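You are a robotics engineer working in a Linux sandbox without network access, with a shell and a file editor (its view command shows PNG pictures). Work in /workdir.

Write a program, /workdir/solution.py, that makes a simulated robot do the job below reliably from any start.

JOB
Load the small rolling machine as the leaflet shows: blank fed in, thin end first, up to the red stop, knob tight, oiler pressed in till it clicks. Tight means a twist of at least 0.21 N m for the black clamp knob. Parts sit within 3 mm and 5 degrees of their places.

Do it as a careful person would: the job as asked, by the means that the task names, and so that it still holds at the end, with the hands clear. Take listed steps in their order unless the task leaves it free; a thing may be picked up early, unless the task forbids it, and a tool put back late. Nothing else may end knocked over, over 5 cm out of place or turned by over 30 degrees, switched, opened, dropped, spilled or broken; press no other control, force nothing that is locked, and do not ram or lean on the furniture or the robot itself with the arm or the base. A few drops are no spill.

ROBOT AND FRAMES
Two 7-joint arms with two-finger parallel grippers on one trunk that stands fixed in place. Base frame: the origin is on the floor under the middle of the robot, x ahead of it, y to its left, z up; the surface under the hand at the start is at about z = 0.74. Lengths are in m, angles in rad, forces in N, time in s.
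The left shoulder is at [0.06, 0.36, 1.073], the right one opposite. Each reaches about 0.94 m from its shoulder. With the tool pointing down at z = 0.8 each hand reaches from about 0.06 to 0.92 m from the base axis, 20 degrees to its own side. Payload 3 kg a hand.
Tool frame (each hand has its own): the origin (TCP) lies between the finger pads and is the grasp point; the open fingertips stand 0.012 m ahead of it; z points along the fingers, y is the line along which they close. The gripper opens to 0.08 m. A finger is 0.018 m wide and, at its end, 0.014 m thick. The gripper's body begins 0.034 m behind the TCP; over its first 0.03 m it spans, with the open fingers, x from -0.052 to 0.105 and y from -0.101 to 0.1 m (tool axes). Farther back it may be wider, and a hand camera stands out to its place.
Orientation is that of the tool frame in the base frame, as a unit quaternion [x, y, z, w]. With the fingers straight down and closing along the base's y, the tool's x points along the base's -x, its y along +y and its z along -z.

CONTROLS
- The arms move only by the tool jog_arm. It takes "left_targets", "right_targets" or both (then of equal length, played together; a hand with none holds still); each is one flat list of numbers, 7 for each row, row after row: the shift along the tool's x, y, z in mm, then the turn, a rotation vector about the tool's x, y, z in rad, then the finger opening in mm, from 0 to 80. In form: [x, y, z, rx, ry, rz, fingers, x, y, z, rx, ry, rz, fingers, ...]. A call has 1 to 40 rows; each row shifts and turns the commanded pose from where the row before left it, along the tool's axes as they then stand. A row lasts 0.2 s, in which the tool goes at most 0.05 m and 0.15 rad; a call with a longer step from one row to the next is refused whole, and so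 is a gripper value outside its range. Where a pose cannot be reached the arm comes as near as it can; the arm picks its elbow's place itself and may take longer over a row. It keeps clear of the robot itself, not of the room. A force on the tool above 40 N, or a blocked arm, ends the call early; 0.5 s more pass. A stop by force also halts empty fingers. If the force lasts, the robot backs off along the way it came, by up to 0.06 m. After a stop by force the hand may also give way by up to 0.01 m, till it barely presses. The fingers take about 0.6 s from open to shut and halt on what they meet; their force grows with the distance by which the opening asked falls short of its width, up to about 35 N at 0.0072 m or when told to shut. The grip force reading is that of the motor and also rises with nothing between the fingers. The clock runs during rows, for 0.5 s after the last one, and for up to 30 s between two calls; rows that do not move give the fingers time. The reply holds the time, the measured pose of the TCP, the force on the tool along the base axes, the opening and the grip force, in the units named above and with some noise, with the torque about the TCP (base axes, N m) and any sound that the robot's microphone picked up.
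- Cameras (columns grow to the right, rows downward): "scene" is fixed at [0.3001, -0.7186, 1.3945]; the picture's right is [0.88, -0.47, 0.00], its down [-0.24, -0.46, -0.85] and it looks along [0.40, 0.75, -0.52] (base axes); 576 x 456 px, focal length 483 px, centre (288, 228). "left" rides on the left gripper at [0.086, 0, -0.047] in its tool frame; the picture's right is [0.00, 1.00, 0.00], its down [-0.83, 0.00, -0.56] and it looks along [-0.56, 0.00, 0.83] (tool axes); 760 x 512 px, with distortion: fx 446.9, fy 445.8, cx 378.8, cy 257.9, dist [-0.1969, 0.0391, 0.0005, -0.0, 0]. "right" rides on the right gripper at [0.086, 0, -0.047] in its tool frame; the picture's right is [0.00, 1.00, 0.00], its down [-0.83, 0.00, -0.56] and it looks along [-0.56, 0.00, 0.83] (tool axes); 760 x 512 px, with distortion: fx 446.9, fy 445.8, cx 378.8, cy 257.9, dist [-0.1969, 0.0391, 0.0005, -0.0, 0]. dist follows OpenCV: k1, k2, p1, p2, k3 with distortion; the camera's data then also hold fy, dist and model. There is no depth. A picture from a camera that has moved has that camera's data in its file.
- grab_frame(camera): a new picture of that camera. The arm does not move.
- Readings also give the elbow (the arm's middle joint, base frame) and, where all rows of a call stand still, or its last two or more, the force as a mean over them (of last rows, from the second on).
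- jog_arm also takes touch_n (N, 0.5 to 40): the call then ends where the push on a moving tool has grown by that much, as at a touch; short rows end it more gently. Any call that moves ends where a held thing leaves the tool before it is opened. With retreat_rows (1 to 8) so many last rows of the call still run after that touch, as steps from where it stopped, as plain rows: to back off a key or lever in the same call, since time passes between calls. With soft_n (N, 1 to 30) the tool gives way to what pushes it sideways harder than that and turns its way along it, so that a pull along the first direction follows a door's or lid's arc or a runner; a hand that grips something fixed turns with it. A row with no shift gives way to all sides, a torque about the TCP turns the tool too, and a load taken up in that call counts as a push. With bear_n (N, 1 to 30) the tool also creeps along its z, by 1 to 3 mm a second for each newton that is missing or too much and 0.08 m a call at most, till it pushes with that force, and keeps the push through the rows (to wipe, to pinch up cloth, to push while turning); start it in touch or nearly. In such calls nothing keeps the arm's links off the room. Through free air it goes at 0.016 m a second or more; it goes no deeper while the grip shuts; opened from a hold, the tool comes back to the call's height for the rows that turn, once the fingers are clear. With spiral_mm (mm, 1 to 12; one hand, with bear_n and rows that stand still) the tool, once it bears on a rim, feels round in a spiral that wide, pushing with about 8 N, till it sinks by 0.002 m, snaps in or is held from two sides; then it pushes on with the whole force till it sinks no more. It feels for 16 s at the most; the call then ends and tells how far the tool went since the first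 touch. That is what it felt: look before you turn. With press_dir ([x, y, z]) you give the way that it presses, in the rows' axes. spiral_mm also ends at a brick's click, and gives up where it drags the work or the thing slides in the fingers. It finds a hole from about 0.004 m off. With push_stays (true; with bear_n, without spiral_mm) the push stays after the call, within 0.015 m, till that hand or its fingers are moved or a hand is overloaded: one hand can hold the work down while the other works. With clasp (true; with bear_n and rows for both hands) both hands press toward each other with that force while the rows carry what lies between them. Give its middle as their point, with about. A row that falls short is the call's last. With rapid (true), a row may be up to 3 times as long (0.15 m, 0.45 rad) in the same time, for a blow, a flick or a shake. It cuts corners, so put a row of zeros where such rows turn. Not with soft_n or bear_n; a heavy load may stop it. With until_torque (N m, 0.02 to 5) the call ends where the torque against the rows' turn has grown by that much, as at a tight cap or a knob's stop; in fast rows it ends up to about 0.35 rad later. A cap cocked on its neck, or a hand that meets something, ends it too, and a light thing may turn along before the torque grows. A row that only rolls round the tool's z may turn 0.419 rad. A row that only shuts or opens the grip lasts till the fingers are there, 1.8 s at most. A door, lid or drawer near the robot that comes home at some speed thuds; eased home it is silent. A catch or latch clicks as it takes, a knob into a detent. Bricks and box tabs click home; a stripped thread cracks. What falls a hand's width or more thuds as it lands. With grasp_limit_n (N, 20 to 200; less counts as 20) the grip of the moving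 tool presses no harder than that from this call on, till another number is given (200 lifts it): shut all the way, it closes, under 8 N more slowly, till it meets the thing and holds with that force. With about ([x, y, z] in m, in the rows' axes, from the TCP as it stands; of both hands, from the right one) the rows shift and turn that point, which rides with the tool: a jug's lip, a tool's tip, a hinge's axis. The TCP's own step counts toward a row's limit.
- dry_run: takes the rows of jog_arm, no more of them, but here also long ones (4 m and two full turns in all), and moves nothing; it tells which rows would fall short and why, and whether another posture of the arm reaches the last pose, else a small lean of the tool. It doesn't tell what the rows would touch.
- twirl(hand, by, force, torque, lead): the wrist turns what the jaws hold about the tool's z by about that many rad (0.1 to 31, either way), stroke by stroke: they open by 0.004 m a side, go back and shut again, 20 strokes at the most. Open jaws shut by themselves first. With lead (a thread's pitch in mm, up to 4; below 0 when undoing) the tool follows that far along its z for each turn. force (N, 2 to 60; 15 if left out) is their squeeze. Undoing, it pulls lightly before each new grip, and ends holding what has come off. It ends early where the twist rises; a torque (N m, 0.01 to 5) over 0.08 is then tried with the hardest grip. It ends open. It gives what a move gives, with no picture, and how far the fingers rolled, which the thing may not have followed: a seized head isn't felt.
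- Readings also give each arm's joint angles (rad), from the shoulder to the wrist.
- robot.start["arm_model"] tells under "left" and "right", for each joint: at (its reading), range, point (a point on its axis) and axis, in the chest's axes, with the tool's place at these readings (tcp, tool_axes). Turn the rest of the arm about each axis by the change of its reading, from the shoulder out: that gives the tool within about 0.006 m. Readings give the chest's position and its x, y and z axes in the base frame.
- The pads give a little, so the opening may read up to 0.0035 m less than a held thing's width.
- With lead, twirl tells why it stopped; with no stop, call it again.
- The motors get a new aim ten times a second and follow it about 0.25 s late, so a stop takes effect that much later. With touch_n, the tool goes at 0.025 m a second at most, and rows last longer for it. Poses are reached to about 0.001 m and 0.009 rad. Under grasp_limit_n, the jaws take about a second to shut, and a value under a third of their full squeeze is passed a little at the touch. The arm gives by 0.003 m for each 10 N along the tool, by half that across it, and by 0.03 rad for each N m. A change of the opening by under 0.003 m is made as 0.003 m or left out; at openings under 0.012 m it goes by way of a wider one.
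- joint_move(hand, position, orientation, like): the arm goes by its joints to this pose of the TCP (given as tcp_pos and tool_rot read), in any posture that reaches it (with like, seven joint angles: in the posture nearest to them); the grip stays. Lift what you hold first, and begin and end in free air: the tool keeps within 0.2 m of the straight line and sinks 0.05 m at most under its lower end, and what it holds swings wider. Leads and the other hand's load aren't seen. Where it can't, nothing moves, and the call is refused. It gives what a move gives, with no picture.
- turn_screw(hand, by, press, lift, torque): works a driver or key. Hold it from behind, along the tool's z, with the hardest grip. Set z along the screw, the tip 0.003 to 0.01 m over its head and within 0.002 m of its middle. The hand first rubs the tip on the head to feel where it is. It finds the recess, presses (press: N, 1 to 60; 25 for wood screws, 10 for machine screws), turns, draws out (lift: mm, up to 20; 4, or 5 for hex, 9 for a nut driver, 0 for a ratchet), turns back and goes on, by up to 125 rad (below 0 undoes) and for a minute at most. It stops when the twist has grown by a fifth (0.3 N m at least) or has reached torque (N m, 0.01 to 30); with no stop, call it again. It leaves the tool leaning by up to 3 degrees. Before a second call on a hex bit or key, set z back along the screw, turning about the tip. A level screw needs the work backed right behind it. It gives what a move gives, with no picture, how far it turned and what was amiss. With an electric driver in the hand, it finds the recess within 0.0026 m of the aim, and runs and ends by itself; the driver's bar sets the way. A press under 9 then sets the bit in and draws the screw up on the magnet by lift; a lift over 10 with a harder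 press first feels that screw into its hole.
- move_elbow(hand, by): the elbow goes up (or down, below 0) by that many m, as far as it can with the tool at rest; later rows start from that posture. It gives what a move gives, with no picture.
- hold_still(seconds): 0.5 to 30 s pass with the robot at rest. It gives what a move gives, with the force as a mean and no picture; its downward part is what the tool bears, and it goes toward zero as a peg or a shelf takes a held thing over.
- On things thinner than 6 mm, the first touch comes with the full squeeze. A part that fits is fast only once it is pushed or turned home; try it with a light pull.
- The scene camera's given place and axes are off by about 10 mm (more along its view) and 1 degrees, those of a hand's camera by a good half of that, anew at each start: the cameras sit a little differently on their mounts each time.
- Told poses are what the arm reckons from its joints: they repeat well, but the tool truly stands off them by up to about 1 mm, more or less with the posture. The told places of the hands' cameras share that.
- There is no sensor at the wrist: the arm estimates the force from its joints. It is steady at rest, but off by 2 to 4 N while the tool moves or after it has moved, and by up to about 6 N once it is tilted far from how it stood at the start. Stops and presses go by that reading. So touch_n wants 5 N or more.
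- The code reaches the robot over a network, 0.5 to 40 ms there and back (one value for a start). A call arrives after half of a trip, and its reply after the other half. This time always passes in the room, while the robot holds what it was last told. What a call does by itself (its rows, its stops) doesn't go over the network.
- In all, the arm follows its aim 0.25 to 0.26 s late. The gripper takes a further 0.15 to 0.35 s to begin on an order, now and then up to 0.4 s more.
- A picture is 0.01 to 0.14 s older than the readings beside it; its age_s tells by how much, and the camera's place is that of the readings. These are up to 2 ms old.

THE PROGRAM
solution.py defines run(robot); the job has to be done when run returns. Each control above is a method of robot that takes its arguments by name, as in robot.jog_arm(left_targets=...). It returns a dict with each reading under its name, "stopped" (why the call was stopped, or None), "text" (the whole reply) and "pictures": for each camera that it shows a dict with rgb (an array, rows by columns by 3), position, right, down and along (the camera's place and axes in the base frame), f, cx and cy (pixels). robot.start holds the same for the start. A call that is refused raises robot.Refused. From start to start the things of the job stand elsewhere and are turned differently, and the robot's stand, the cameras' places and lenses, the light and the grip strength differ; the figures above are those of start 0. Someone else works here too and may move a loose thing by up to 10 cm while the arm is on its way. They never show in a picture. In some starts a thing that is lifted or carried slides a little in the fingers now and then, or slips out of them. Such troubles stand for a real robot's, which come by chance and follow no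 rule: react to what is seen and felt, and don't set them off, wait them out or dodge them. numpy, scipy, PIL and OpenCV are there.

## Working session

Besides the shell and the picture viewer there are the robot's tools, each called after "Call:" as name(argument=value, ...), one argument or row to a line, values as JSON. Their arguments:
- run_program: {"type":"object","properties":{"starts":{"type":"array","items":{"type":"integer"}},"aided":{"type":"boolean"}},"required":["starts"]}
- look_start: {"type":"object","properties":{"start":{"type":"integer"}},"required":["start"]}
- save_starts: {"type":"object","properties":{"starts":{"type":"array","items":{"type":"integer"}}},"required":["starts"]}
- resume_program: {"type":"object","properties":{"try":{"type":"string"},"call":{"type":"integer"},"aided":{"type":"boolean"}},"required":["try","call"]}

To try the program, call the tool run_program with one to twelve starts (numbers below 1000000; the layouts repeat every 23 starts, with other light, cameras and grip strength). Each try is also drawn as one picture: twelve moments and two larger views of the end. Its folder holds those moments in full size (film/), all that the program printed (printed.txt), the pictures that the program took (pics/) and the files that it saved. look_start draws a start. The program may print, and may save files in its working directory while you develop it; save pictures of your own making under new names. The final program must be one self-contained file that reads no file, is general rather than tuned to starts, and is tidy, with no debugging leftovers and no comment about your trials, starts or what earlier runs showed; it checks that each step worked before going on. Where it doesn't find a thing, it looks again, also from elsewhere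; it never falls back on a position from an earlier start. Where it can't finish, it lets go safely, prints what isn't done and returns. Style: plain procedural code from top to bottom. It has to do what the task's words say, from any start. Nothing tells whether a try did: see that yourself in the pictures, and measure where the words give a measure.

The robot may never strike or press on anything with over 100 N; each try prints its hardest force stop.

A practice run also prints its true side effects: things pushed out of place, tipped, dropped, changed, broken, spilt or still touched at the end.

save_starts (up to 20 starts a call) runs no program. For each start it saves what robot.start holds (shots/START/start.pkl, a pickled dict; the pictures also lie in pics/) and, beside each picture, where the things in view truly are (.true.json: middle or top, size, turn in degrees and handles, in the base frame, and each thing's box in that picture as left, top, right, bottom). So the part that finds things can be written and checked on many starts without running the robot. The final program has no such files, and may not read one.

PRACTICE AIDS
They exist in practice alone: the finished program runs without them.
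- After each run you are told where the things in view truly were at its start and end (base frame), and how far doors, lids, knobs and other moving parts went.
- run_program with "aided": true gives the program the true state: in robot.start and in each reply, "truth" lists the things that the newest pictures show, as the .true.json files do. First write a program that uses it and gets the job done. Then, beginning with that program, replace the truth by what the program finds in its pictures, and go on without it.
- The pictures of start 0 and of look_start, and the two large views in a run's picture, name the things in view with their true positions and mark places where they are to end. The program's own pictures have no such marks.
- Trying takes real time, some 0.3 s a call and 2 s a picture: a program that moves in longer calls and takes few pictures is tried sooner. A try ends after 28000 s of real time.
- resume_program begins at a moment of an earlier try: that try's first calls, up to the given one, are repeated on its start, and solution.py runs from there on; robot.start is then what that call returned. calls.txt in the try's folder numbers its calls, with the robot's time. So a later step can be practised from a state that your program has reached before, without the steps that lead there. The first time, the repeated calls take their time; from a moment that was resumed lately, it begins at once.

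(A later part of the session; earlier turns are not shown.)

```bash
cd /workdir && wc -l src/*.py && cat tools/build.sh && cat src/80_act.py
```

```text
   204 src/10_geom.py
   124 src/20_models.py
   291 src/30_see.py
   151 src/40_room.py
   212 src/50_move.py
   264 src/60_find.py
   237 src/70_plan.py
   523 src/80_act.py
   262 src/85_steps.py
   201 src/90_job.py
  2469 total
#!/bin/bash
# usage: build.sh [dev hook files...]  -> solution.py
cd /workdir; cat src/*.py "$@" > solution.py; python -c "import ast;ast.parse(open('solution.py').read())" && wc -l solution.py

# ---------------------------------------------------------------- keeping track of the parts

SEEN = 0.3                            # the merit from which a fit counts
FINE = [(3, 5), (3, 0), (2, 0), (2, 0)]
SEARCH_ORDER = ("pusher", "stop", "front rest", "rear rest", "guard", "blank", "bush", "oiler", "knob")
FEED = 120.0                          # the blank is laid down so far short of the stop
WAY_IN = {"bush": (-18, 3), "blank": (-FEED - 25, 5), "knob": (-3, 11), "oiler": (-3, 6)}    # along each one's own axis


def place_of(name):
    return SCENE["machine"] @ PLACES[name]


def is_round(name):
    return SECTORS[kind(name)] == 36


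def apart(name, pose, other):
    """How far two poses of a part differ, in mm and in degrees, leaving out turns that change nothing."""
    distance = np.linalg.norm(middle_of(name, pose) - middle_of(name, other))
    if is_round(name):
        return distance, angle_between(pose[:3, 2], other[:3, 2])
    return distance, min(miss(twin, other)[1] for twin in twins(kind(name), pose))


def nearest_twin(name, pose, to, any_turn=False):
    """The pose among those that look like this one that is turned least from another."""
    if is_round(name) or any_turn:
        return frame(pose[:3, 3], upright(to, EZ, pose[:3, 2])[:3, :3])
    return min(twins(kind(name), pose), key=lambda twin: miss(twin, to)[1])


def steadied(views):
    """The machine as these views have it, which were taken near one another and share the arm's small error."""
    return refine(MACHINE, SCENE["machine"], views, surroundings()[1:], [1, 1, 1, 6e-4, 6e-4, 1.5e-3], FINE,
                  pivot=views[-1]["tool"][:3, 3])


def lose(name):
    LAST_SEEN[name] = middle_of(name, PARTS.pop(name))


def fit_near(name, guesses, views):
    """The best fit of a part on the machine, close to one of these poses."""
    model, others = model_of(name), surroundings(name)
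    spread = [1.5, 1.5, 1.5, *np.array([0.3, 0.3, 3]) / model["radius"]]
    return max((judge(kind(name), refine(model, guess, views, others, spread, FINE), views, others) for guess in guesses),
               key=lambda fit: fit["evidence"])


def find(name, views, near=None):
    """Looks for a part in these views, and notes where it is; one that was seen before may be on its way into its place."""
    fits = [fit for fit in search(kind(name), views, surroundings(), near) if fit["evidence"] > 50]
    if name in LAST_SEEN:
        ways = product(np.arange(*WAY_IN.get(name, (0, 1)), 3), (0, 20, 40) if name == "knob" else (0,))
        fits.append(fit_near(name, [place_of(name) @ shift(0, 0, z) @ turn(EZ, yaw) for z, yaw in ways], views))
    for fit in sorted(fits, key=lambda f: -f["evidence"]):
        log("   find", name, "%.2f %.0f" % (fit["merit"], fit["evidence"]), p6(fit["pose"]))
        if fit["merit"] > SEEN:
            PARTS[name] = fit["pose"]
            return True
    return False


def views_round(point):
    """Pictures of one spot from several sides, taken by the nearer hand."""
    hand = min(JAWS, key=lambda h: np.linalg.norm(point - SHOULDER[h]))
    sides = [(0, 78, 330), (55, 58, 330), (0, 45, 330), (-55, 58, 330)]
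    views = [view for side in sides for view in look_at(hand, point, *side)]
    for view in views:
        view["off"] = inv(camera(view)) @ SCENE["machine"] @ inv(steadied([view])) @ camera(view)
    return views


def shows(view, name):
    """Whether a view takes in enough of a part, where it is thought to be, to tell if it is there."""
    return len(seen_edges(model_of(name), PARTS[name], view, surroundings(name))[0]) >= 50


def review(views, names):
    """Fits these parts anew where the views show enough of them; one that has gone counts as missing."""
    for name in names:
        others = surroundings(name)
        shown = sum(len(seen_edges(model_of(name), PARTS[name], view, others)[0]) for view in views)
        if shown > 0.8 * sum(len(seen_edges(model_of(name), PARTS[name], {**view, "fingers": []}, [])[0]) for view in views) \
                and any(project(view, carry(PARTS[name], model_of(name)["corners"]))[1].all() for view in views):
            fit = best_fit(kind(name), [PARTS[name]], views, others)
            log("   review", name, "%.2f" % fit["merit"], np.round(apart(name, fit["pose"], PARTS[name]), 1))
            if fit["merit"] < 0.15:
                lose(name)


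def find_missing():
    """Looks for each part that is not where it was thought to be: first nearby, then all over the bench."""
    for name in [n for n in SEARCH_ORDER if n not in PARTS]:
        if name in LAST_SEEN:
            views = views_round(np.array([*LAST_SEEN[name][:2], SCENE["bench"] + 20]))
            review(views, loose_parts())
            if find(name, views, LAST_SEEN[name]):
                continue
        views = survey()
        review(views, loose_parts())
        if not find(name, views):
            raise Trouble(f"the {name} is not to be seen")
    if len(PARTS) < len(PLACES):
        find_missing()


# ---------------------------------------------------------------- picking up

def feel(hand, target, force, stride=2.0):
    """Goes slowly to a pose, and stops where it meets something."""
    return follow(hand, line(AIM[hand], target, stride), touch_n=force)


def lower(hand, target):
    """Goes down among things, to a pose on the way to which nothing should be met."""
    if feel(hand, target, 10, 5) and miss(tool_pose(hand), target)[0] > 3.5:
        raise Trouble(f"the {hand} hand met something on its way down")


def hover(hand, tool):
    """The pose above this one from which the hand travels."""
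    if hand in HELD:
        return raised(tool, max(lift_to_travel(hand, tool[None])[0], 24))
    return raised(tool, max(SCENE["bench"] + TRAVEL_Z - carry(tool, load_points(hand))[:, 2].min(), 30))


def rise(hand):
    """Lifts the hand straight up to the height at which it travels."""
    start = AIM[hand]
    move(hand, line(start, raised(start, 14), 7) + line(raised(start, 14), hover(hand, start), 30), still=1)


def look_again(name, views):
    """Fits a part anew to close views, the last of which has to bear it out."""
    fit = best_fit(kind(name), [PARTS[name]], views, surroundings(name))
    fit = judge(kind(name), fit["pose"], views[-1:], surroundings(name))
    log("   again", name, "%.2f" % fit["merit"], p6(fit["pose"]), np.round(apart(name, fit["pose"], PARTS[name]), 2))
    if fit["merit"] < SEEN:
        lose(name)
        raise Trouble(f"the {name} is no longer where it was")
    PARTS[name] = fit["pose"]


def approach(plan):
    """Brings the open hand close over the part, with a look at it and its neighbours; gives the tool pose that grips it."""
    name, hand = plan["name"], plan["hand"]
    expected, tool = PARTS[name], plan["start"] @ inv(plan["in_hand"])
    before = tool @ shift(0, 0, -plan["back"])
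    JAWS[hand] = max(plan["opening"], 64)
    travel(hand, hover(hand, before))
    views = [snap(hand)]
    if not shows(views[0], name):
        views = look_at(hand, middle_of(name), 0, 70, 280) or views
        travel(hand, hover(hand, before))
    look_again(name, views)
    review(views, [n for n in loose_parts() if n != name and np.linalg.norm(middle_of(n) - tool[:3, 3]) < 220])
    if len(PARTS) < len(PLACES):
        raise Trouble("a part has been moved")
    low = max(lift_needed(hand, before[None], 12, 12)[0], 40 - plan["back"])
    if low < tool_pose(hand)[2, 3] - before[2, 3] - 20:
        move(hand, line(AIM[hand], raised(before, low), 14), still=1)
        views.append(snap(hand))
        if shows(views[-1], name):
            look_again(name, views)
    if max(apart(name, PARTS[name], expected)) > 5:
        raise Trouble(f"the {name} lies otherwise than it seemed")
    return nearest_twin(name, PARTS[name], expected) @ inv(expected) @ tool


def grip(plan):
    """Closes the fingers on the part as planned; gives the tool pose from which they went in."""
    name, hand = plan["name"], plan["hand"]
    tool = approach(plan)
    before = tool @ shift(0, 0, -plan["back"])
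    set_jaws(hand, plan["opening"])
    move(hand, line(AIM[hand], raised(before, max(lift_needed(hand, before[None], 5, 4)[0], 0)), 14))
    lose(name)
    stopped = follow(hand, line(AIM[hand], before, 4.5) + line(before, tool, 4.5), touch_n=9)
    slide = inv(tool_pose(hand)) @ tool
    log("   down", stopped, p6(inv(slide)), reading(hand, "force"))
    if stopped and np.linalg.norm(slide[:3, 3]) > 3.5:
        follow(hand, line(AIM[hand], AIM[hand] @ shift(0, 0, -plan["back"]), 5))
        raise Trouble(f"the fingers met something on their way to the {name}")
    set_jaws(hand, 0)
    log("   grip", width(hand), plan["width"], reading(hand, "grip_force"), reading(hand, "force"))
    if not -4.5 < width(hand) - plan["width"] < (9 if plan["askew"] else 3.5):
        set_jaws(hand, plan["opening"])
        follow(hand, line(AIM[hand], before, 5))
        raise Trouble(f"the fingers did not close on the {name} as they should")
    HELD[hand] = name, frame(slide[:3, 3] * (1, 0, 1), rot(rotvec(slide) * EY)) @ plan["in_hand"]    # the pads line it up
    OUTLINES.pop(hand, None)
    return before


def pick(plan):
    """Takes a part up, the way the fingers came; a bush that hangs in its holder is drawn out first."""
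    name, hand = plan["name"], plan["hand"]
    before = grip(plan)
    if name != "blank":
        look_at_load(hand)
    own = (inv(place_of(name)) @ held_pose(hand))[:3, 3]
    if name == "bush" and np.hypot(*own[:2]) < 9 and own[2] > -30:
        before = frame(place_of(name)[:3, 2] * (-30 - own[2])) @ AIM[hand]
    if follow(hand, line(AIM[hand], before, 4) + line(before, raised(before, 8), 4.5), touch_n=16):
        raise Trouble(f"the {name} is caught")
    rise(hand)
    look_at_load(hand)


# ---------------------------------------------------------------- putting down

TWISTING = ("stop", "guard", "knob")  # these are held by a round grip, and may turn in it
SLIDES = [(shift(-0.85 * far, 0, 0.5 * far) @ turn(EY, pitch), 0) for far in (-3, 0, 3) for pitch in (-4, 0, 4)]
FAR_SLIDES = [(shift(x, 0, z) @ turn(EY, pitch), 0) for x in (-6, 0, 6) for z in (-4, 3, 10) for pitch in (-30, -15, 0, 15, 30)]


def held_pose(hand):
    return tool_pose(hand) @ HELD[hand][1]


def tool_for(hand, pose):
    """The tool pose that brings the held part to this pose."""
    return pose @ inv(HELD[hand][1])


def fit_held(hand, model, view, changes):
    """Fits a held part, which counts as unmoved unless one of these changes fits clearly better; gives its support too."""
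    tool, others = view["tool"], surroundings()

    def fit(guess, play, passes):
        spread = [play, 0.5, play, 0.004 * play, 0.0015 * play ** 3, 0.02 if HELD[hand][0] in TWISTING else 0.004]
        pose = refine(model, guess, [view], others, spread, passes, tool[:3, :3], tool[:3, 3])
        support, count = edge_support(model, pose, [view], others)
        distance, angle = miss(inv(pose) @ tool, inv(HELD[hand][1]))
        return support * min(1, count / 20) - min(0.1 * distance + 0.05 * angle, 0.22) * (play > 1), support, pose

    fits = [fit(held_pose(hand), 1, FINE)]
    if fits[0][1] < 0.7:
        fits += [fit(tool @ change @ HELD[hand][1] @ turn(EZ, twist), 3, [(4, 14)] + FINE) for change, twist in changes]
    fits[0] = fits[0][0] + 0.08, *fits[0][1:]
    return max(fits, key=lambda f: f[0])[1:]


def look_at_load(hand):
    """Follows the held part's pose in the hand by a new picture; gives that view, in which the part hides things."""
    name, view = HELD[hand][0], snap(hand)
    model, others, before = model_of(name), surroundings(), held_pose(hand)
    twists = [(np.eye(4), angle) for angle in (-3, 3, -6, 6, -9, 9, -12, 12, -16, 16) if name in TWISTING]
    if len(seen_edges(model, before, view, others)[0]) > 0.6 * len(seen_edges(model, before, view, [])[0]):
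        slides = SLIDES + twists[:2] if hand in OUTLINES or name == "blank" else []
        support, pose = fit_held(hand, OUTLINES.get(hand, model), view, slides)
        log("   in hand", name, hand in OUTLINES, "%.2f" % support, p6(inv(view["tool"]) @ pose @ inv(HELD[hand][1])))
        if support < 0.4:
            support, pose = fit_held(hand, model, view, SLIDES + FAR_SLIDES + twists)
            log("   slid", name, "%.2f" % support, p6(inv(view["tool"]) @ pose @ inv(HELD[hand][1])))
            OUTLINES.pop(hand, None)
        if support > SEEN:
            HELD[hand] = name, inv(view["tool"]) @ pose
            outline = traced(model, pose, view, others)
            if len(outline["at"]) >= 20:
                OUTLINES.setdefault(hand, outline)
    return {**view, "fingers": view["fingers"] + [({**model, "slack": -1.0}, held_pose(hand))]}


def bring(plan, way, depth):
    """Brings the held part before the plan's end, which it is to enter by depth along way; gives that end as last seen."""
    hand, name = plan["hand"], plan["name"]
    in_machine, before = inv(SCENE["machine"]) @ plan["end"], frame(-way * (depth + 4))
    travel(hand, hover(hand, tool_for(hand, before @ plan["end"])))
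    views = []
    for _ in range(5):
        views.append(look_at_load(hand))
        machine = steadied(views[:2])
        log("   machine", carry(machine @ inv(SCENE["machine"]), plan["end"][:3, 3]) - plan["end"][:3, 3], p6(inv(SCENE["machine"]) @ machine)[3:])
        goal = nearest_twin(name, machine @ in_machine, held_pose(hand), name == "knob")
        off = miss(held_pose(hand), before @ goal)
        log("   off", np.round(off, 2))
        if off[0] < 3 and off[1] < 1.5:
            return goal
        if not hand_fits(hand, tool_for(hand, goal), plan["release"]):
            break
        ready = tool_for(hand, before @ goal)
        above = raised(ready, max(tool_pose(hand)[2, 3] - ready[2, 3], 8))
        move(hand, line(AIM[hand], above))
        lower(hand, raised(ready, 6))
        move(hand, [ready], still=1)
    raise Trouble(f"the {name} has slid too far in the fingers")


def short_of(hand, goal, way):
    return (goal[:3, 3] - held_pose(hand)[:3, 3]) @ way


def rub_in(hand, goal, press):
    """Presses the held part down on its rim by so many mm and rubs it round in growing circles, till it sinks."""
    on_rim, centre = tool_pose(hand), frame(goal[:3, 3])
    for steps in np.arange(48).reshape(-1, 8):
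        follow(hand, [frame(heading(40 * k) * (1.3 + k / 24) - EZ * press) @ centre @ turn(EZ, 0.8 * np.sin(1.7 * k))
                      @ inv(centre) @ on_rim for k in steps])
        log("   rub", p6(inv(goal) @ held_pose(hand)))
        if tool_pose(hand)[2, 3] < on_rim[2, 3] - 0.6 * press:
            break
    follow(hand, [raised(tool_pose(hand), -press)])


def find_opening(hand, goal, way, depth, sure, tries, press=0):
    """Touches the held part to its opening, a little off each time, till it goes in by sure; gives the goal as found."""
    across = SCENE["machine"][:3, 0]
    for number, (u, v) in enumerate(tries):
        aim = frame(u * across + v * np.cross(across, way)) @ goal
        clear = frame(-way * (depth + 2.5 - short_of(hand, aim, way) + (AIM[hand] - tool_pose(hand))[:3, 3] @ way)) @ AIM[hand]
        if number % 5 == 4 or number and press:
            move(hand, line(AIM[hand], clear), still=1)
            look_at_load(hand)
        move(hand, [clear] + line(clear, tool_for(hand, frame(-way * (depth + 2.5)) @ aim)))
        stopped = feel(hand, tool_for(hand, frame(-way * (depth - sure - 2)) @ aim), 6, 2.2)
        log("   peck", np.round((u, v), 2), bool(stopped), "in %.1f" % (depth - short_of(hand, aim, way)), p6(held_pose(hand) @ inv(aim) @ frame(aim[:3, 3])) - np.r_[aim[:3, 3], 0, 0, 0], reading(hand, "force"))
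        if press and short_of(hand, aim, way) > depth - sure:
            rub_in(hand, aim, press)
            aim = frame(way * short_of(hand, aim, way)) @ held_pose(hand)
        if short_of(hand, aim, way) < depth - sure:
            return aim
    move(hand, line(AIM[hand], tool_for(hand, frame(-way * (depth + 4)) @ goal), 5))
    raise Trouble(f"the {HELD[hand][0]} does not go into its place")


def slide_in(hand, goal, way, depth):
    """Pushes the held part on along its bore, each time on the line into which the bore has led it."""
    for _ in range(3):
        feel(hand, tool_for(hand, frame(way * short_of(hand, goal, way)) @ held_pose(hand)), 12)
        log("   slide", p6(inv(goal) @ held_pose(hand)), reading(hand, "force"))
        if short_of(hand, goal, way) < 2.5:
            return
    follow(hand, line(AIM[hand], tool_for(hand, frame(-way * (depth + 4)) @ goal), 4))
    raise Trouble(f"the {HELD[hand][0]} sticks")


def push_home(hand, goal, way, force):
    """Pushes the held part on till it seats."""
    stopped = feel(hand, tool_for(hand, frame(way * force / 2.5) @ goal), force, 1.5)
    log("   home", bool(stopped), "short %.1f" % short_of(hand, goal, way), reading(hand, "force"))
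    look_at_load(hand)
    if short_of(hand, goal, way) > 2.3:
        raise Trouble(f"the {HELD[hand][0]} has not seated")


def let_go(hand, opening):
    """Opens the jaws, notes where the part was left, and lifts the hand clear; gives a view of the part."""
    follow(hand, line(AIM[hand], tool_pose(hand)))
    name, pose = HELD[hand][0], held_pose(hand)
    del HELD[hand]
    PARTS[name] = pose
    set_jaws(hand, opening)
    move(hand, line(AIM[hand], raised(AIM[hand], 25), 7), still=1)
    view = snap(hand)
    rise(hand)
    return view


def set_down(plan):
    """Stands or lays the held part on the bench, and sees how it has come to rest."""
    hand, name = plan["hand"], plan["name"]
    tilt = angle_between(plan["end"][:3, 2], EZ)
    if plan["askew"] or all(abs(tilt - abs(degrees)) > 1 for _, degrees in STANCES[kind(name)]):
        return set_down_roughly(plan)
    goal = bring(plan, -EZ, 4)
    feel(hand, tool_for(hand, raised(goal, -4)), 6, 1.5)
    look_again(name, [let_go(hand, plan["release"])])


def set_down_roughly(plan):
    """Sets a part on the bench that was taken askew or will tip there, to be looked for afterwards."""
    hand, tool = plan["hand"], tool_for(plan["hand"], plan["end"])
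    travel(hand, hover(hand, tool))
    lower(hand, raised(tool, 14))
    feel(hand, raised(tool, -4), 6, 1.5)
    let_go(hand, max(plan["release"], width(hand) + 14))
    lose(plan["name"])


def put_back(hand):
    """Puts what the hand holds down on the bench: level if the hand's shape allows that, else a little tipped."""
    look_at_load(hand)
    name, in_hand = HELD[hand]
    poses, spot_costs = set_down_poses(name, held_pose(hand)[:3, 3])
    level = np.reshape([twins(kind(name), pose) for pose in poses], (-1, 4, 4)) @ inv(in_hand)
    obstacles = obstacle_map(surroundings())
    for tip, fall in product((0, 8, -8, 16, -16, 28, -28, 45, -45), (0, 5, 10)):
        tools = level @ turn(EY, tip)
        tools[:, 2, 3] = SCENE["bench"] + fall - (tools[:, 2, :3] @ carry(in_hand, model_of(name)["corners"]).T).min(1)
        cost = np.where(above_bench(tools), np.repeat(spot_costs, SECTORS[kind(name)]) + ease(hand, tools), np.inf)
        best = np.argsort(cost)[:150]
        tight, openings = room_for(hand, tools[best], np.full(len(best), width(hand)), obstacles)
        if np.isfinite(cost[best] + tight).any():
            k = (cost[best] + tight).argmin()
            log("   put back", tip, fall)
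            return set_down({"hand": hand, "name": name, "end": tools[best[k]] @ in_hand, "release": openings[k], "askew": tip or fall})
    raise Trouble(f"there is no place to put the {name} down")


# ---------------------------------------------------------------- pushing with the shut fingers

def obstacles_round(name):
    """The obstacles with this part among them, and without it."""
    return obstacle_map(surroundings()), obstacle_map(surroundings(name))


def fingers_at(points, way, reach, with_part, without):
    """The best hand and pose for touching one of these points and pushing on along way so far, with their cost."""
    azimuth = np.degrees(np.arctan2(way[1], way[0]))
    stances = np.array([turn(EY, -lean) @ turn(EX, side) @ turn(EZ, azimuth + yaw) @ DOWN @ shift(0, 0, -7)
                        for lean in range(0, 46, 5) for side in (0, -20, 20) for yaw in (0, 90, 180, 270)])
    tips = FINGER_SKIN[FINGER_SKIN[:, 2] >= 0]
    stances[:, :3, 3] -= np.outer((carry_all(stances, np.vstack([tips, tips * (1, -1, 1)])) @ way).max(1), way)
    tools = np.vstack([frame(point) @ stances for point in points])
    checks = [(frame(-way * 8) @ tools, with_part)] + [(frame(way * s) @ tools, without) for s in np.linspace(0, reach, 8)]
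    costs = {}
    for hand in JAWS:
        cost = np.max([ease(hand, there) for there, _ in checks], 0) + (tools[:, 2, 3] - tools[:, 2, 3].min()) / 10
        gaps = np.where(np.isfinite(cost), GAPS[-1], 0)
        for there, near in checks:
            there = there[gaps > 0]
            gaps[gaps > 0] = np.min([gaps[gaps > 0], gap_of(near, body_points(hand, there), 0.7),
                                     gap_of(near, carry_all(there, finger_points(0)), 0)], 0)
        costs[hand] = cost + np.where(gaps > 0, 10 / gaps.clip(min=1), np.inf)
    hand = min(costs, key=lambda h: costs[h].min())
    return costs[hand].min(), hand, tools[costs[hand].argmin()]


def taking_costs(name, shifts):
    """For each of these shifts of a part, the least cost in a sample of its grasps from above."""
    grasps, obstacles = GRASPS[kind(name)], obstacle_map(surroundings(name))
    tools = (twins(kind(name), PARTS[name])[:, None] @ grasps["poses"]).reshape(-1, 4, 4)
    some = np.argsort(np.where(above_bench(tools), tools[:, 2, 2] + np.abs(tools[:, 2, 1]), 2))[:240:5]
    widths, own_costs = (np.resize(grasps[key], len(tools))[some] for key in ("widths", "costs"))
    costs = []
    for moved in (frame(way) @ tools[some] for way in shifts):
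        hand = min(JAWS, key=lambda h: ease(h, moved).min())
        costs.append((ease(hand, moved) + room_for(hand, moved, widths, obstacles)[0] + own_costs).min())
    return np.array(costs)


def pushes(name):
    """Straight pushes that make a part easier to take, the best first: the gain, the way and the length of each."""
    heights, points = height_map(surroundings(name)), carry(PARTS[name], SKINS[kind(name)])
    ground = cv2.erode(heights, np.ones((7, 7)))
    sunk = (height_at(ground, points) - points[:, 2]).clip(0) + 2
    grid = np.dstack(np.meshgrid(*[corner + np.arange(size) for corner, size in zip(MAP_CORNER, MAP_SIZE)], indexing="ij"))
    room = ndimage.distance_transform_edt(over_bench(grid) & (heights < points[:, 2].min() - SCENE["bench"] + 8)).clip(max=50)
    lengths, found = np.arange(0, 161, 5), []
    for way in map(heading, range(0, 360, 10)):
        moved = points + lengths[:, None, None] * way
        free = ((height_at(ground, moved) - moved[..., 2] < sunk) & (over_bench(moved) >= over_bench(points))).all(1).cumprod()
        away = np.min([np.linalg.norm(moved.mean(1)[:, :2] - SHOULDER[hand][:2], axis=1) for hand in JAWS], 0)
        worth = height_at(room, moved).mean(1) - 0.2 * (away - 740).clip(0) - 0.04 * lengths
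        found += [(worth[k] - worth[0], way, lengths[k]) for k in (2, 4, 7, 11, 16, 23, 32) if free[k]]
    eased = 30 - taking_costs(name, [way * length for _, way, length in found]).clip(max=30)
    return sorted([(gain / 2 + more, *push) for (gain, *push), more in zip(found, eased)], key=lambda push: -push[0])


def plan_push(name, way, length, with_part, without):
    """How the shut fingers can get behind a part and push it so far."""
    points, middle = carry(PARTS[name], SKINS[kind(name)]), middle_of(name)
    strip = points[np.abs((points - middle) @ np.cross(EZ, way)) < 14]
    rear = strip[(strip - middle) @ way < ((strip - middle) @ way).min() + 8]
    low, high = rear[:, 2].min(), rear[:, 2].max()
    touch = (middle + way * ((rear - middle) @ way).min()) * (1, 1, 0)
    heights = np.linspace(min(low + 7, high), min(low + 30, high), 3)
    cost, hand, tool = fingers_at([touch + EZ * z for z in heights], way, length, with_part, without)
    return {"name": name, "hand": hand, "cost": cost, "tool": tool, "shift": way * length, "act": push}


def plan_drag(name, way, length, with_part, without):
    """How the blank can be pinched, wherever there is room along it, and dragged so far."""
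    sweeps = [(frame(way * length * share), np.eye(4), without) for share in (0.25, 0.5, 0.75, 1)]
    choices = options(name, [PARTS[name]], with_part, sweeps, grasps=DRAGS)
    return {**best_move(name, choices, choices), "cost": least(choices), "shift": way * length, "act": drag}


def plan_nudge(name):
    """The best of the pushes for which there is room for the hand."""
    best, best_worth, obstacles = None, -np.inf, obstacles_round(name)
    for number, (gain, way, length) in enumerate(pushes(name)[:60]):
        if gain - 2 < best_worth:
            break
        for planner in [plan_push] + [plan_drag] * (name == "blank" and number < 12):
            plan = planner(name, way, length, *obstacles)
            log("   push", planner.__name__, "%.1f" % gain, way, length, "%.1f" % plan["cost"])
            if gain - plan["cost"] > best_worth:
                best, best_worth = plan, gain - plan["cost"]
    if best is None:
        lose(name)
        raise Trouble(f"the {name} can neither be taken nor pushed")
    return best


def push(plan):
    hand, name, tool, way = plan["hand"], plan["name"], plan["tool"], unit(plan["shift"])
    behind = frame(-8 * way) @ tool
    JAWS[hand] = 0.0
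    travel(hand, hover(hand, behind))
    lose(name)
    lower(hand, behind)
    feel(hand, frame(plan["shift"]) @ tool, 12, 4)
    LAST_SEEN[name] += tool_pose(hand)[:3, 3] - tool[:3, 3]
    move(hand, line(AIM[hand], frame(-6 * way) @ tool_pose(hand), 3))
    rise(hand)


def drag(plan):
    grip(plan)
    feel(plan["hand"], frame(plan["shift"] + 1.5 * EZ) @ AIM[plan["hand"]], 12, 4)
    let_go(plan["hand"], plan["opening"])
    lose(plan["name"])


def nudge(name):
    """Moves a part that cannot be taken over the bench into more room, to be looked for there."""
    plan = plan_nudge(name)
    plan["act"](plan)
```

```bash
cd /workdir && cat src/85_steps.py
```

```text
# ---------------------------------------------------------------- the steps of the leaflet

# For each kind of part: the way in which it enters its place, how far, and how far short of it the jaws let go.
ENTRY = {"rest": (-EZ, 6, 0), "stop": (-EZ, 12, 0), "bush": (EY, 26, 8), "blank": (-EZ, 14, 0), "pusher": (-EZ, 76, 0),
         "knob": (-EZ, 8, 8), "oiler": (-EZ, 9, 0), "guard": (-EZ, 12, 0)}
TIP = 4.5                             # the degrees by which the guard is tipped as it enters
SIDEWAYS = sorted(product(range(-3, 4), repeat=2), key=lambda shifts: np.hypot(*shifts))[:37]


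def machine_way(way):
    return SCENE["machine"][:3, :3] @ way


def drop_off(name):
    """Where the jaws let go of the part."""
    way, _, short = ENTRY[kind(name)]
    return frame(-machine_way(way * short + EY * FEED * (name == "blank"))) @ place_of(name)


def in_place(name):
    return max(np.array(apart(name, PARTS[name], place_of(name))) / (3.8, 6.0)) < 1 or name == "knob" and started(name)


def started(name):
    """Whether the part is in its place, or on the way into it."""
    if name not in WAY_IN:
        return in_place(name)
    own, (first, last) = inv(place_of(name)) @ PARTS[name], WAY_IN[name]
    return np.hypot(*own[:2, 3]) < 3.5 and first < own[2, 3] < last and angle_between(own[:3, 2], EZ) < 6


def end_options(name, left_out=()):
    """The grasps with which the part can be brought into its place, and the knob turned there."""
    way, depth, short = ENTRY[kind(name)]
    end, before = drop_off(name), -machine_way(way) * (depth - short + 4)
    others = surroundings(name, *left_out)
    changes = {"bush": [frame(before)], "knob": spun(np.eye(4), end[:3, 3], (-50, 50)),
               "guard": [tipped(end, 0, 3, -4, TIP)]}.get(name, ())
    poses = spun(end, end[:3, 3], range(0, 60, 10) if name == "knob" else (0,))
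    return options(name, poses, obstacle_map(others + [(model_of(name), end)]),
                   [(change, np.eye(4), obstacle_map(others)) for change in changes], (end[:3, 3] + before, height_map(others)))


def watch(name, views, changes=(np.eye(4),)):
    """Fits a part on the machine to close views, trying these changes of its pose; gives the machine as seen there."""
    machine = steadied(views)
    fit = fit_near(name, [machine @ inv(SCENE["machine"]) @ PARTS[name] @ change for change in changes], views)
    log("   watch", name, "%.2f" % fit["merit"], p6(inv(machine @ PLACES[name]) @ nearest_twin(name, fit["pose"], place_of(name))))
    if fit["merit"] < SEEN:
        lose(name)
        raise Trouble(f"the {name} is not where it was left")
    PARTS[name] = SCENE["machine"] @ inv(machine) @ fit["pose"]
    return machine


def widest_stroke(hand, tool, centre):
    """The longest clockwise turn, up to 210 degrees, that the hand can make about the stud, as tool poses."""
    tools = spun(tool, centre, np.arange(720, 0, -7.5))
    tight = room_for(hand, tools, np.full(len(tools), 33.0), obstacle_map(surroundings("knob")))[0]
    runs = ndimage.label((strain(hand, tools) < 2.5) & np.isfinite(tight))[0]
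    stroke = tools[runs == np.bincount(runs, minlength=2)[1:].argmax() + 1]
    return stroke[max(len(stroke) - 29, 0) // 2:][:29]


def start_thread(plan):
    """Sets the held knob on the stud and turns it, till a light pull shows that the thread has caught."""
    hand = plan["hand"]
    stroke = widest_stroke(hand, tool_for(hand, plan["end"]), plan["end"][:3, 3])[:21]
    if len(stroke) < 5:
        raise Trouble("the hand cannot turn the knob as it holds it")
    for u, v in SIDEWAYS[:5]:
        goal = shift(u, v, 0) @ bring({**plan, "end": stroke[0] @ HELD[hand][1]}, -EZ, 0)
        move(hand, [tool_for(hand, raised(goal, 3))])
        stopped = feel(hand, tool_for(hand, raised(goal, -3)), 6, 1.5)
        log("   on stud", bool(stopped), p6(inv(goal) @ held_pose(hand)), reading(hand, "force"), len(stroke))
        follow(hand, spun(AIM[hand], goal[:3, 3], -7.5 * np.arange(1, len(stroke))), until_torque=0.5)
        low = tool_pose(hand)
        log("   turned", p6(inv(goal) @ held_pose(hand)), reading(hand, "force"))
        follow(hand, [low, raised(low, 2), raised(low, 4)], still=2)
        log("   pull", p6(inv(goal) @ held_pose(hand)), reading(hand, "force"))
        if tool_pose(hand)[2, 3] - low[2, 3] < 2.3:
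            follow(hand, [low])
            return
    raise Trouble("the knob's thread does not catch")


def tipped(goal, x, y, z, tilt):
    """The change that tips the guard about its feet's near corners, and sets these so far off their slots' rims."""
    corner = frame(goal[:3, 3], SCENE["machine"][:3, :3]) @ shift(0, -28, 0)
    return corner @ shift(x, y, 12 + z) @ turn(EX, tilt) @ inv(corner)


def tip_in(hand, goal):
    """Sets the guard's feet into their slots corners first, and rights it against the slots' ends; gives the goal as found."""
    def tool(*place):
        return tool_for(hand, tipped(goal, *place) @ goal)

    for x in (0, -1, 1, -2, 2, -0.5, 0.5, -1.5, 1.5, -3, 3):
        move(hand, line(AIM[hand], tool(x, 2.5, 2.5, TIP), 4, 0.03))
        feel(hand, tool(x, 2.5, -3, TIP), 6, 2.2)
        log("   tip", x, p6(inv(tool(x, 2.5, 0, TIP) @ HELD[hand][1]) @ held_pose(hand)), reading(hand, "force"))
        if tool_pose(hand)[2, 3] < tool(x, 2.5, -1.7, TIP)[2, 3]:
            follow(hand, [tool(x, y, -2.5, TIP) for y in (1, -0.5, -2, -3.5)]
                   + [tool(x, -3.5, -2.5, TIP * s) for s in (0.75, 0.5, 0.25, 0)])
            log("   level", p6(inv(goal) @ held_pose(hand)), reading(hand, "force"))
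            follow(hand, [tool(x, -3, -4, 0), tool(x, -2, -5.5, 0), tool(x, -1, -7, 0)], touch_n=9)
            log("   righted", p6(inv(goal) @ held_pose(hand)), reading(hand, "force"))
            if short_of(hand, goal, -EZ) < 7:
                return frame(machine_way(EX) * x) @ goal
        move(hand, line(AIM[hand], raised(AIM[hand], 7), 3.6), still=1)
        look_at_load(hand)
    raise Trouble("the guard does not go into its slots")


def insert(plan):
    """Carries the held part to its opening and feels it in."""
    hand, name = plan["hand"], plan["name"]
    way, depth, short = ENTRY[kind(name)]
    way, depth = machine_way(way), depth - short
    goal = bring(plan, way, depth)
    if name == "blank":
        feel(hand, tool_for(hand, goal), 6)
    elif name == "bush":
        slide_in(hand, find_opening(hand, goal, way, depth, 7, SIDEWAYS[:13]), way, depth)
    elif name == "pusher":
        goal = find_opening(hand, goal, way, depth, 8, SIDEWAYS)
        feel(hand, tool_for(hand, raised(goal, 12)), 15, 4)
        if short_of(hand, goal, way) > 16:
            raise Trouble("the pusher sticks on the stud")
        push_home(hand, find_opening(hand, goal, way, 6, 3.5, [(0, 0)] * 5, 5), way, 10)
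    elif name == "oiler":
        HEARD.clear()
        feel(hand, tool_for(hand, raised(find_opening(hand, goal, way, depth, 3.5, SIDEWAYS), -11)), 28, 1.5)
    elif name == "stop":
        push_home(hand, find_opening(hand, goal, way, depth, 6, SIDEWAYS), way, 10)
    elif name == "guard":
        push_home(hand, tip_in(hand, goal), way, 10)
    else:
        push_home(hand, find_opening(hand, goal, way, depth, 3.5, SIDEWAYS[:9], 3.5), way, 10)
    log("   left at", p6(inv(goal) @ held_pose(hand)), reading(hand, "force"))


def put_in(plan):
    """Leaves the held part in its place, or on the way into it, and sees that it stays there."""
    hand, name = plan["hand"], plan["name"]
    start_thread(plan) if name == "knob" else insert(plan)
    view = let_go(hand, plan["release"])
    changes = [shift(0, 0, z) for z in ((0, -4, 4, 8) if name in WAY_IN else (0,))]
    watch(name, [view] if shows(view, name) else views_round(middle_of(name)), changes)


def still_to_go(name):
    """How far a part that enters along its own axis stands short of its place."""
    return abs((inv(place_of(name)) @ PARTS[name])[2, 3])


def get_behind(name, rear, way, changes):
    """Sets the shut fingers behind a part, after a look at it; gives the hand and its pose when the part is home."""
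    short = still_to_go(name)
    cost, hand, tool = fingers_at(carry(place_of(name), [(0, 0, rear)]) - way * short, way, short, *obstacles_round(name))
    if np.isinf(cost):
        raise Trouble(f"the fingers cannot get at the {name}")
    home = frame(way * short) @ tool
    JAWS[hand] = 50.0
    travel(hand, hover(hand, frame(-way * 8) @ tool))
    view = snap(hand)
    if shows(view, name):
        home = watch(name, [view], changes) @ inv(SCENE["machine"]) @ home
    if not started(name):
        raise Trouble(f"the {name} does not lie as it should")
    behind = frame(-way * (still_to_go(name) + 8)) @ home
    set_jaws(hand, 0)
    move(hand, line(AIM[hand], hover(hand, behind)))
    lower(hand, behind)
    return hand, home


def stand_back(hand, name, way, changes):
    """Draws the fingers back from a part that they have pushed, and sees whether it is home."""
    move(hand, line(AIM[hand], frame(-way * 12) @ tool_pose(hand), 4))
    rise(hand)
    JAWS[hand] = 50.0
    follow(hand, [], still=2)
    PARTS[name] = place_of(name)
    views = [snap(hand)]
    watch(name, views if shows(views[0], name) else views_round(middle_of(name)), changes)
    if still_to_go(name) > 1.8:
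        raise Trouble(f"the {name} is not yet home")


def push_bush():
    way, changes = machine_way(EY), [shift(0, 0, z) for z in (0, -4, -8)]
    hand, home = get_behind("bush", -12, way, changes)
    stopped = feel(hand, frame(way * 7) @ home, 22)
    log("   bush pushed", stopped, p6(tool_pose(hand))[:3] - home[:3, 3], reading(hand, "force"))
    stand_back(hand, "bush", way, changes)


def feed_blank():
    way = machine_way(EY)
    changes = [shift(0, 0, z) @ turn(EX, flip) for flip in (0, 180) for z in (0, -4, 4, -8, 8, -14, 14, -20, 20)]
    hand, home = get_behind("blank", -150, way, changes)
    stopped = feel(hand, frame(-way * 5) @ home, 14, 4)
    log("   blank pushed", stopped, p6(tool_pose(hand))[:3] - home[:3, 3], reading(hand, "force"))
    PARTS["blank"] = frame(way * ((tool_pose(hand)[:3, 3] - home[:3, 3]) @ way)) @ place_of("blank")
    if stopped:
        raise Trouble("the blank sticks")
    feel(hand, frame(way * 0.6) @ home, 8, 2.8)
    log("   blank home", p6(tool_pose(hand))[:3] - home[:3, 3], reading(hand, "force"))
    stand_back(hand, "blank", way, changes[:5])


def tighten_knob():
    """Turns the knob stroke by stroke, till it is down on the pusher and no longer follows the fingers."""
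    centre, turns = carry(place_of("knob"), (0, 0, 20)), [turn(EZ, yaw) for yaw in (0, 15, 30, 45)]
    strokes = [(hand, widest_stroke(hand, frame(centre) @ DOWN @ turn(EY, lean), centre), abs(lean))
               for hand in JAWS for lean in (0, 10, -10, 20, -20, 30, -30)]
    hand, stroke, _ = max(strokes, key=lambda s: len(s[1]) - s[2] / 3)
    log("   strokes", hand, len(stroke), _)
    if len(stroke) < 5:
        raise Trouble("no hand can turn the knob")
    JAWS[hand] = 48.0
    travel(hand, hover(hand, stroke[0]))
    stroke = watch("knob", [snap(hand)], turns) @ inv(SCENE["machine"]) @ stroke
    lower(hand, stroke[0])
    watch("knob", [snap(hand)], turns)
    idle = 0
    for _ in range(80):
        before = PARTS["knob"]
        rows = len(stroke) - 1 if still_to_go("knob") > 1.5 else 12 if len(stroke) > 12 and not idle else 4
        set_jaws(hand, 0)
        stopped = follow(hand, stroke[1:rows + 1], until_torque=0.4)
        log("   stroke", rows, bool(stopped), reading(hand, "force"), reading(hand, "torque"), width(hand), reading(hand, "grip_force"))
        set_jaws(hand, 48)
        reached = int(np.argmin([miss(pose, tool_pose(hand))[1] for pose in stroke]))
        move(hand, stroke[reached::-1], still=1)
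        watch("knob", [snap(hand)], turns)
        idle = idle + 1 if still_to_go("knob") < 1.2 and apart("knob", PARTS["knob"], before)[1] < 10 else 0
        if idle == 2:
            mark_("tight")
            return rise(hand)
    raise Trouble("the knob does not get tight")


def clicked():
    return any(word in sound for sound in HEARD for word in ("snap", "click"))


def press_oiler():
    """Presses on the oiler's cap with the shut fingers, unless it has clicked already."""
    if not clicked():
        changes = [shift(0, 0, z) for z in (0, 3)]
        hand, home = get_behind("oiler", 46, -EZ, changes)
        stopped = feel(hand, raised(home, -14), 31, 1.2)
        log("   oiler pressed", stopped, p6(tool_pose(hand))[:3] - home[:3, 3], reading(hand, "force"))
        stand_back(hand, "oiler", -EZ, changes)
    if not clicked():
        raise Trouble("the oiler has not clicked")


FINISH = {"bush": push_bush, "blank": feed_blank, "knob": tighten_knob, "oiler": press_oiler}
```

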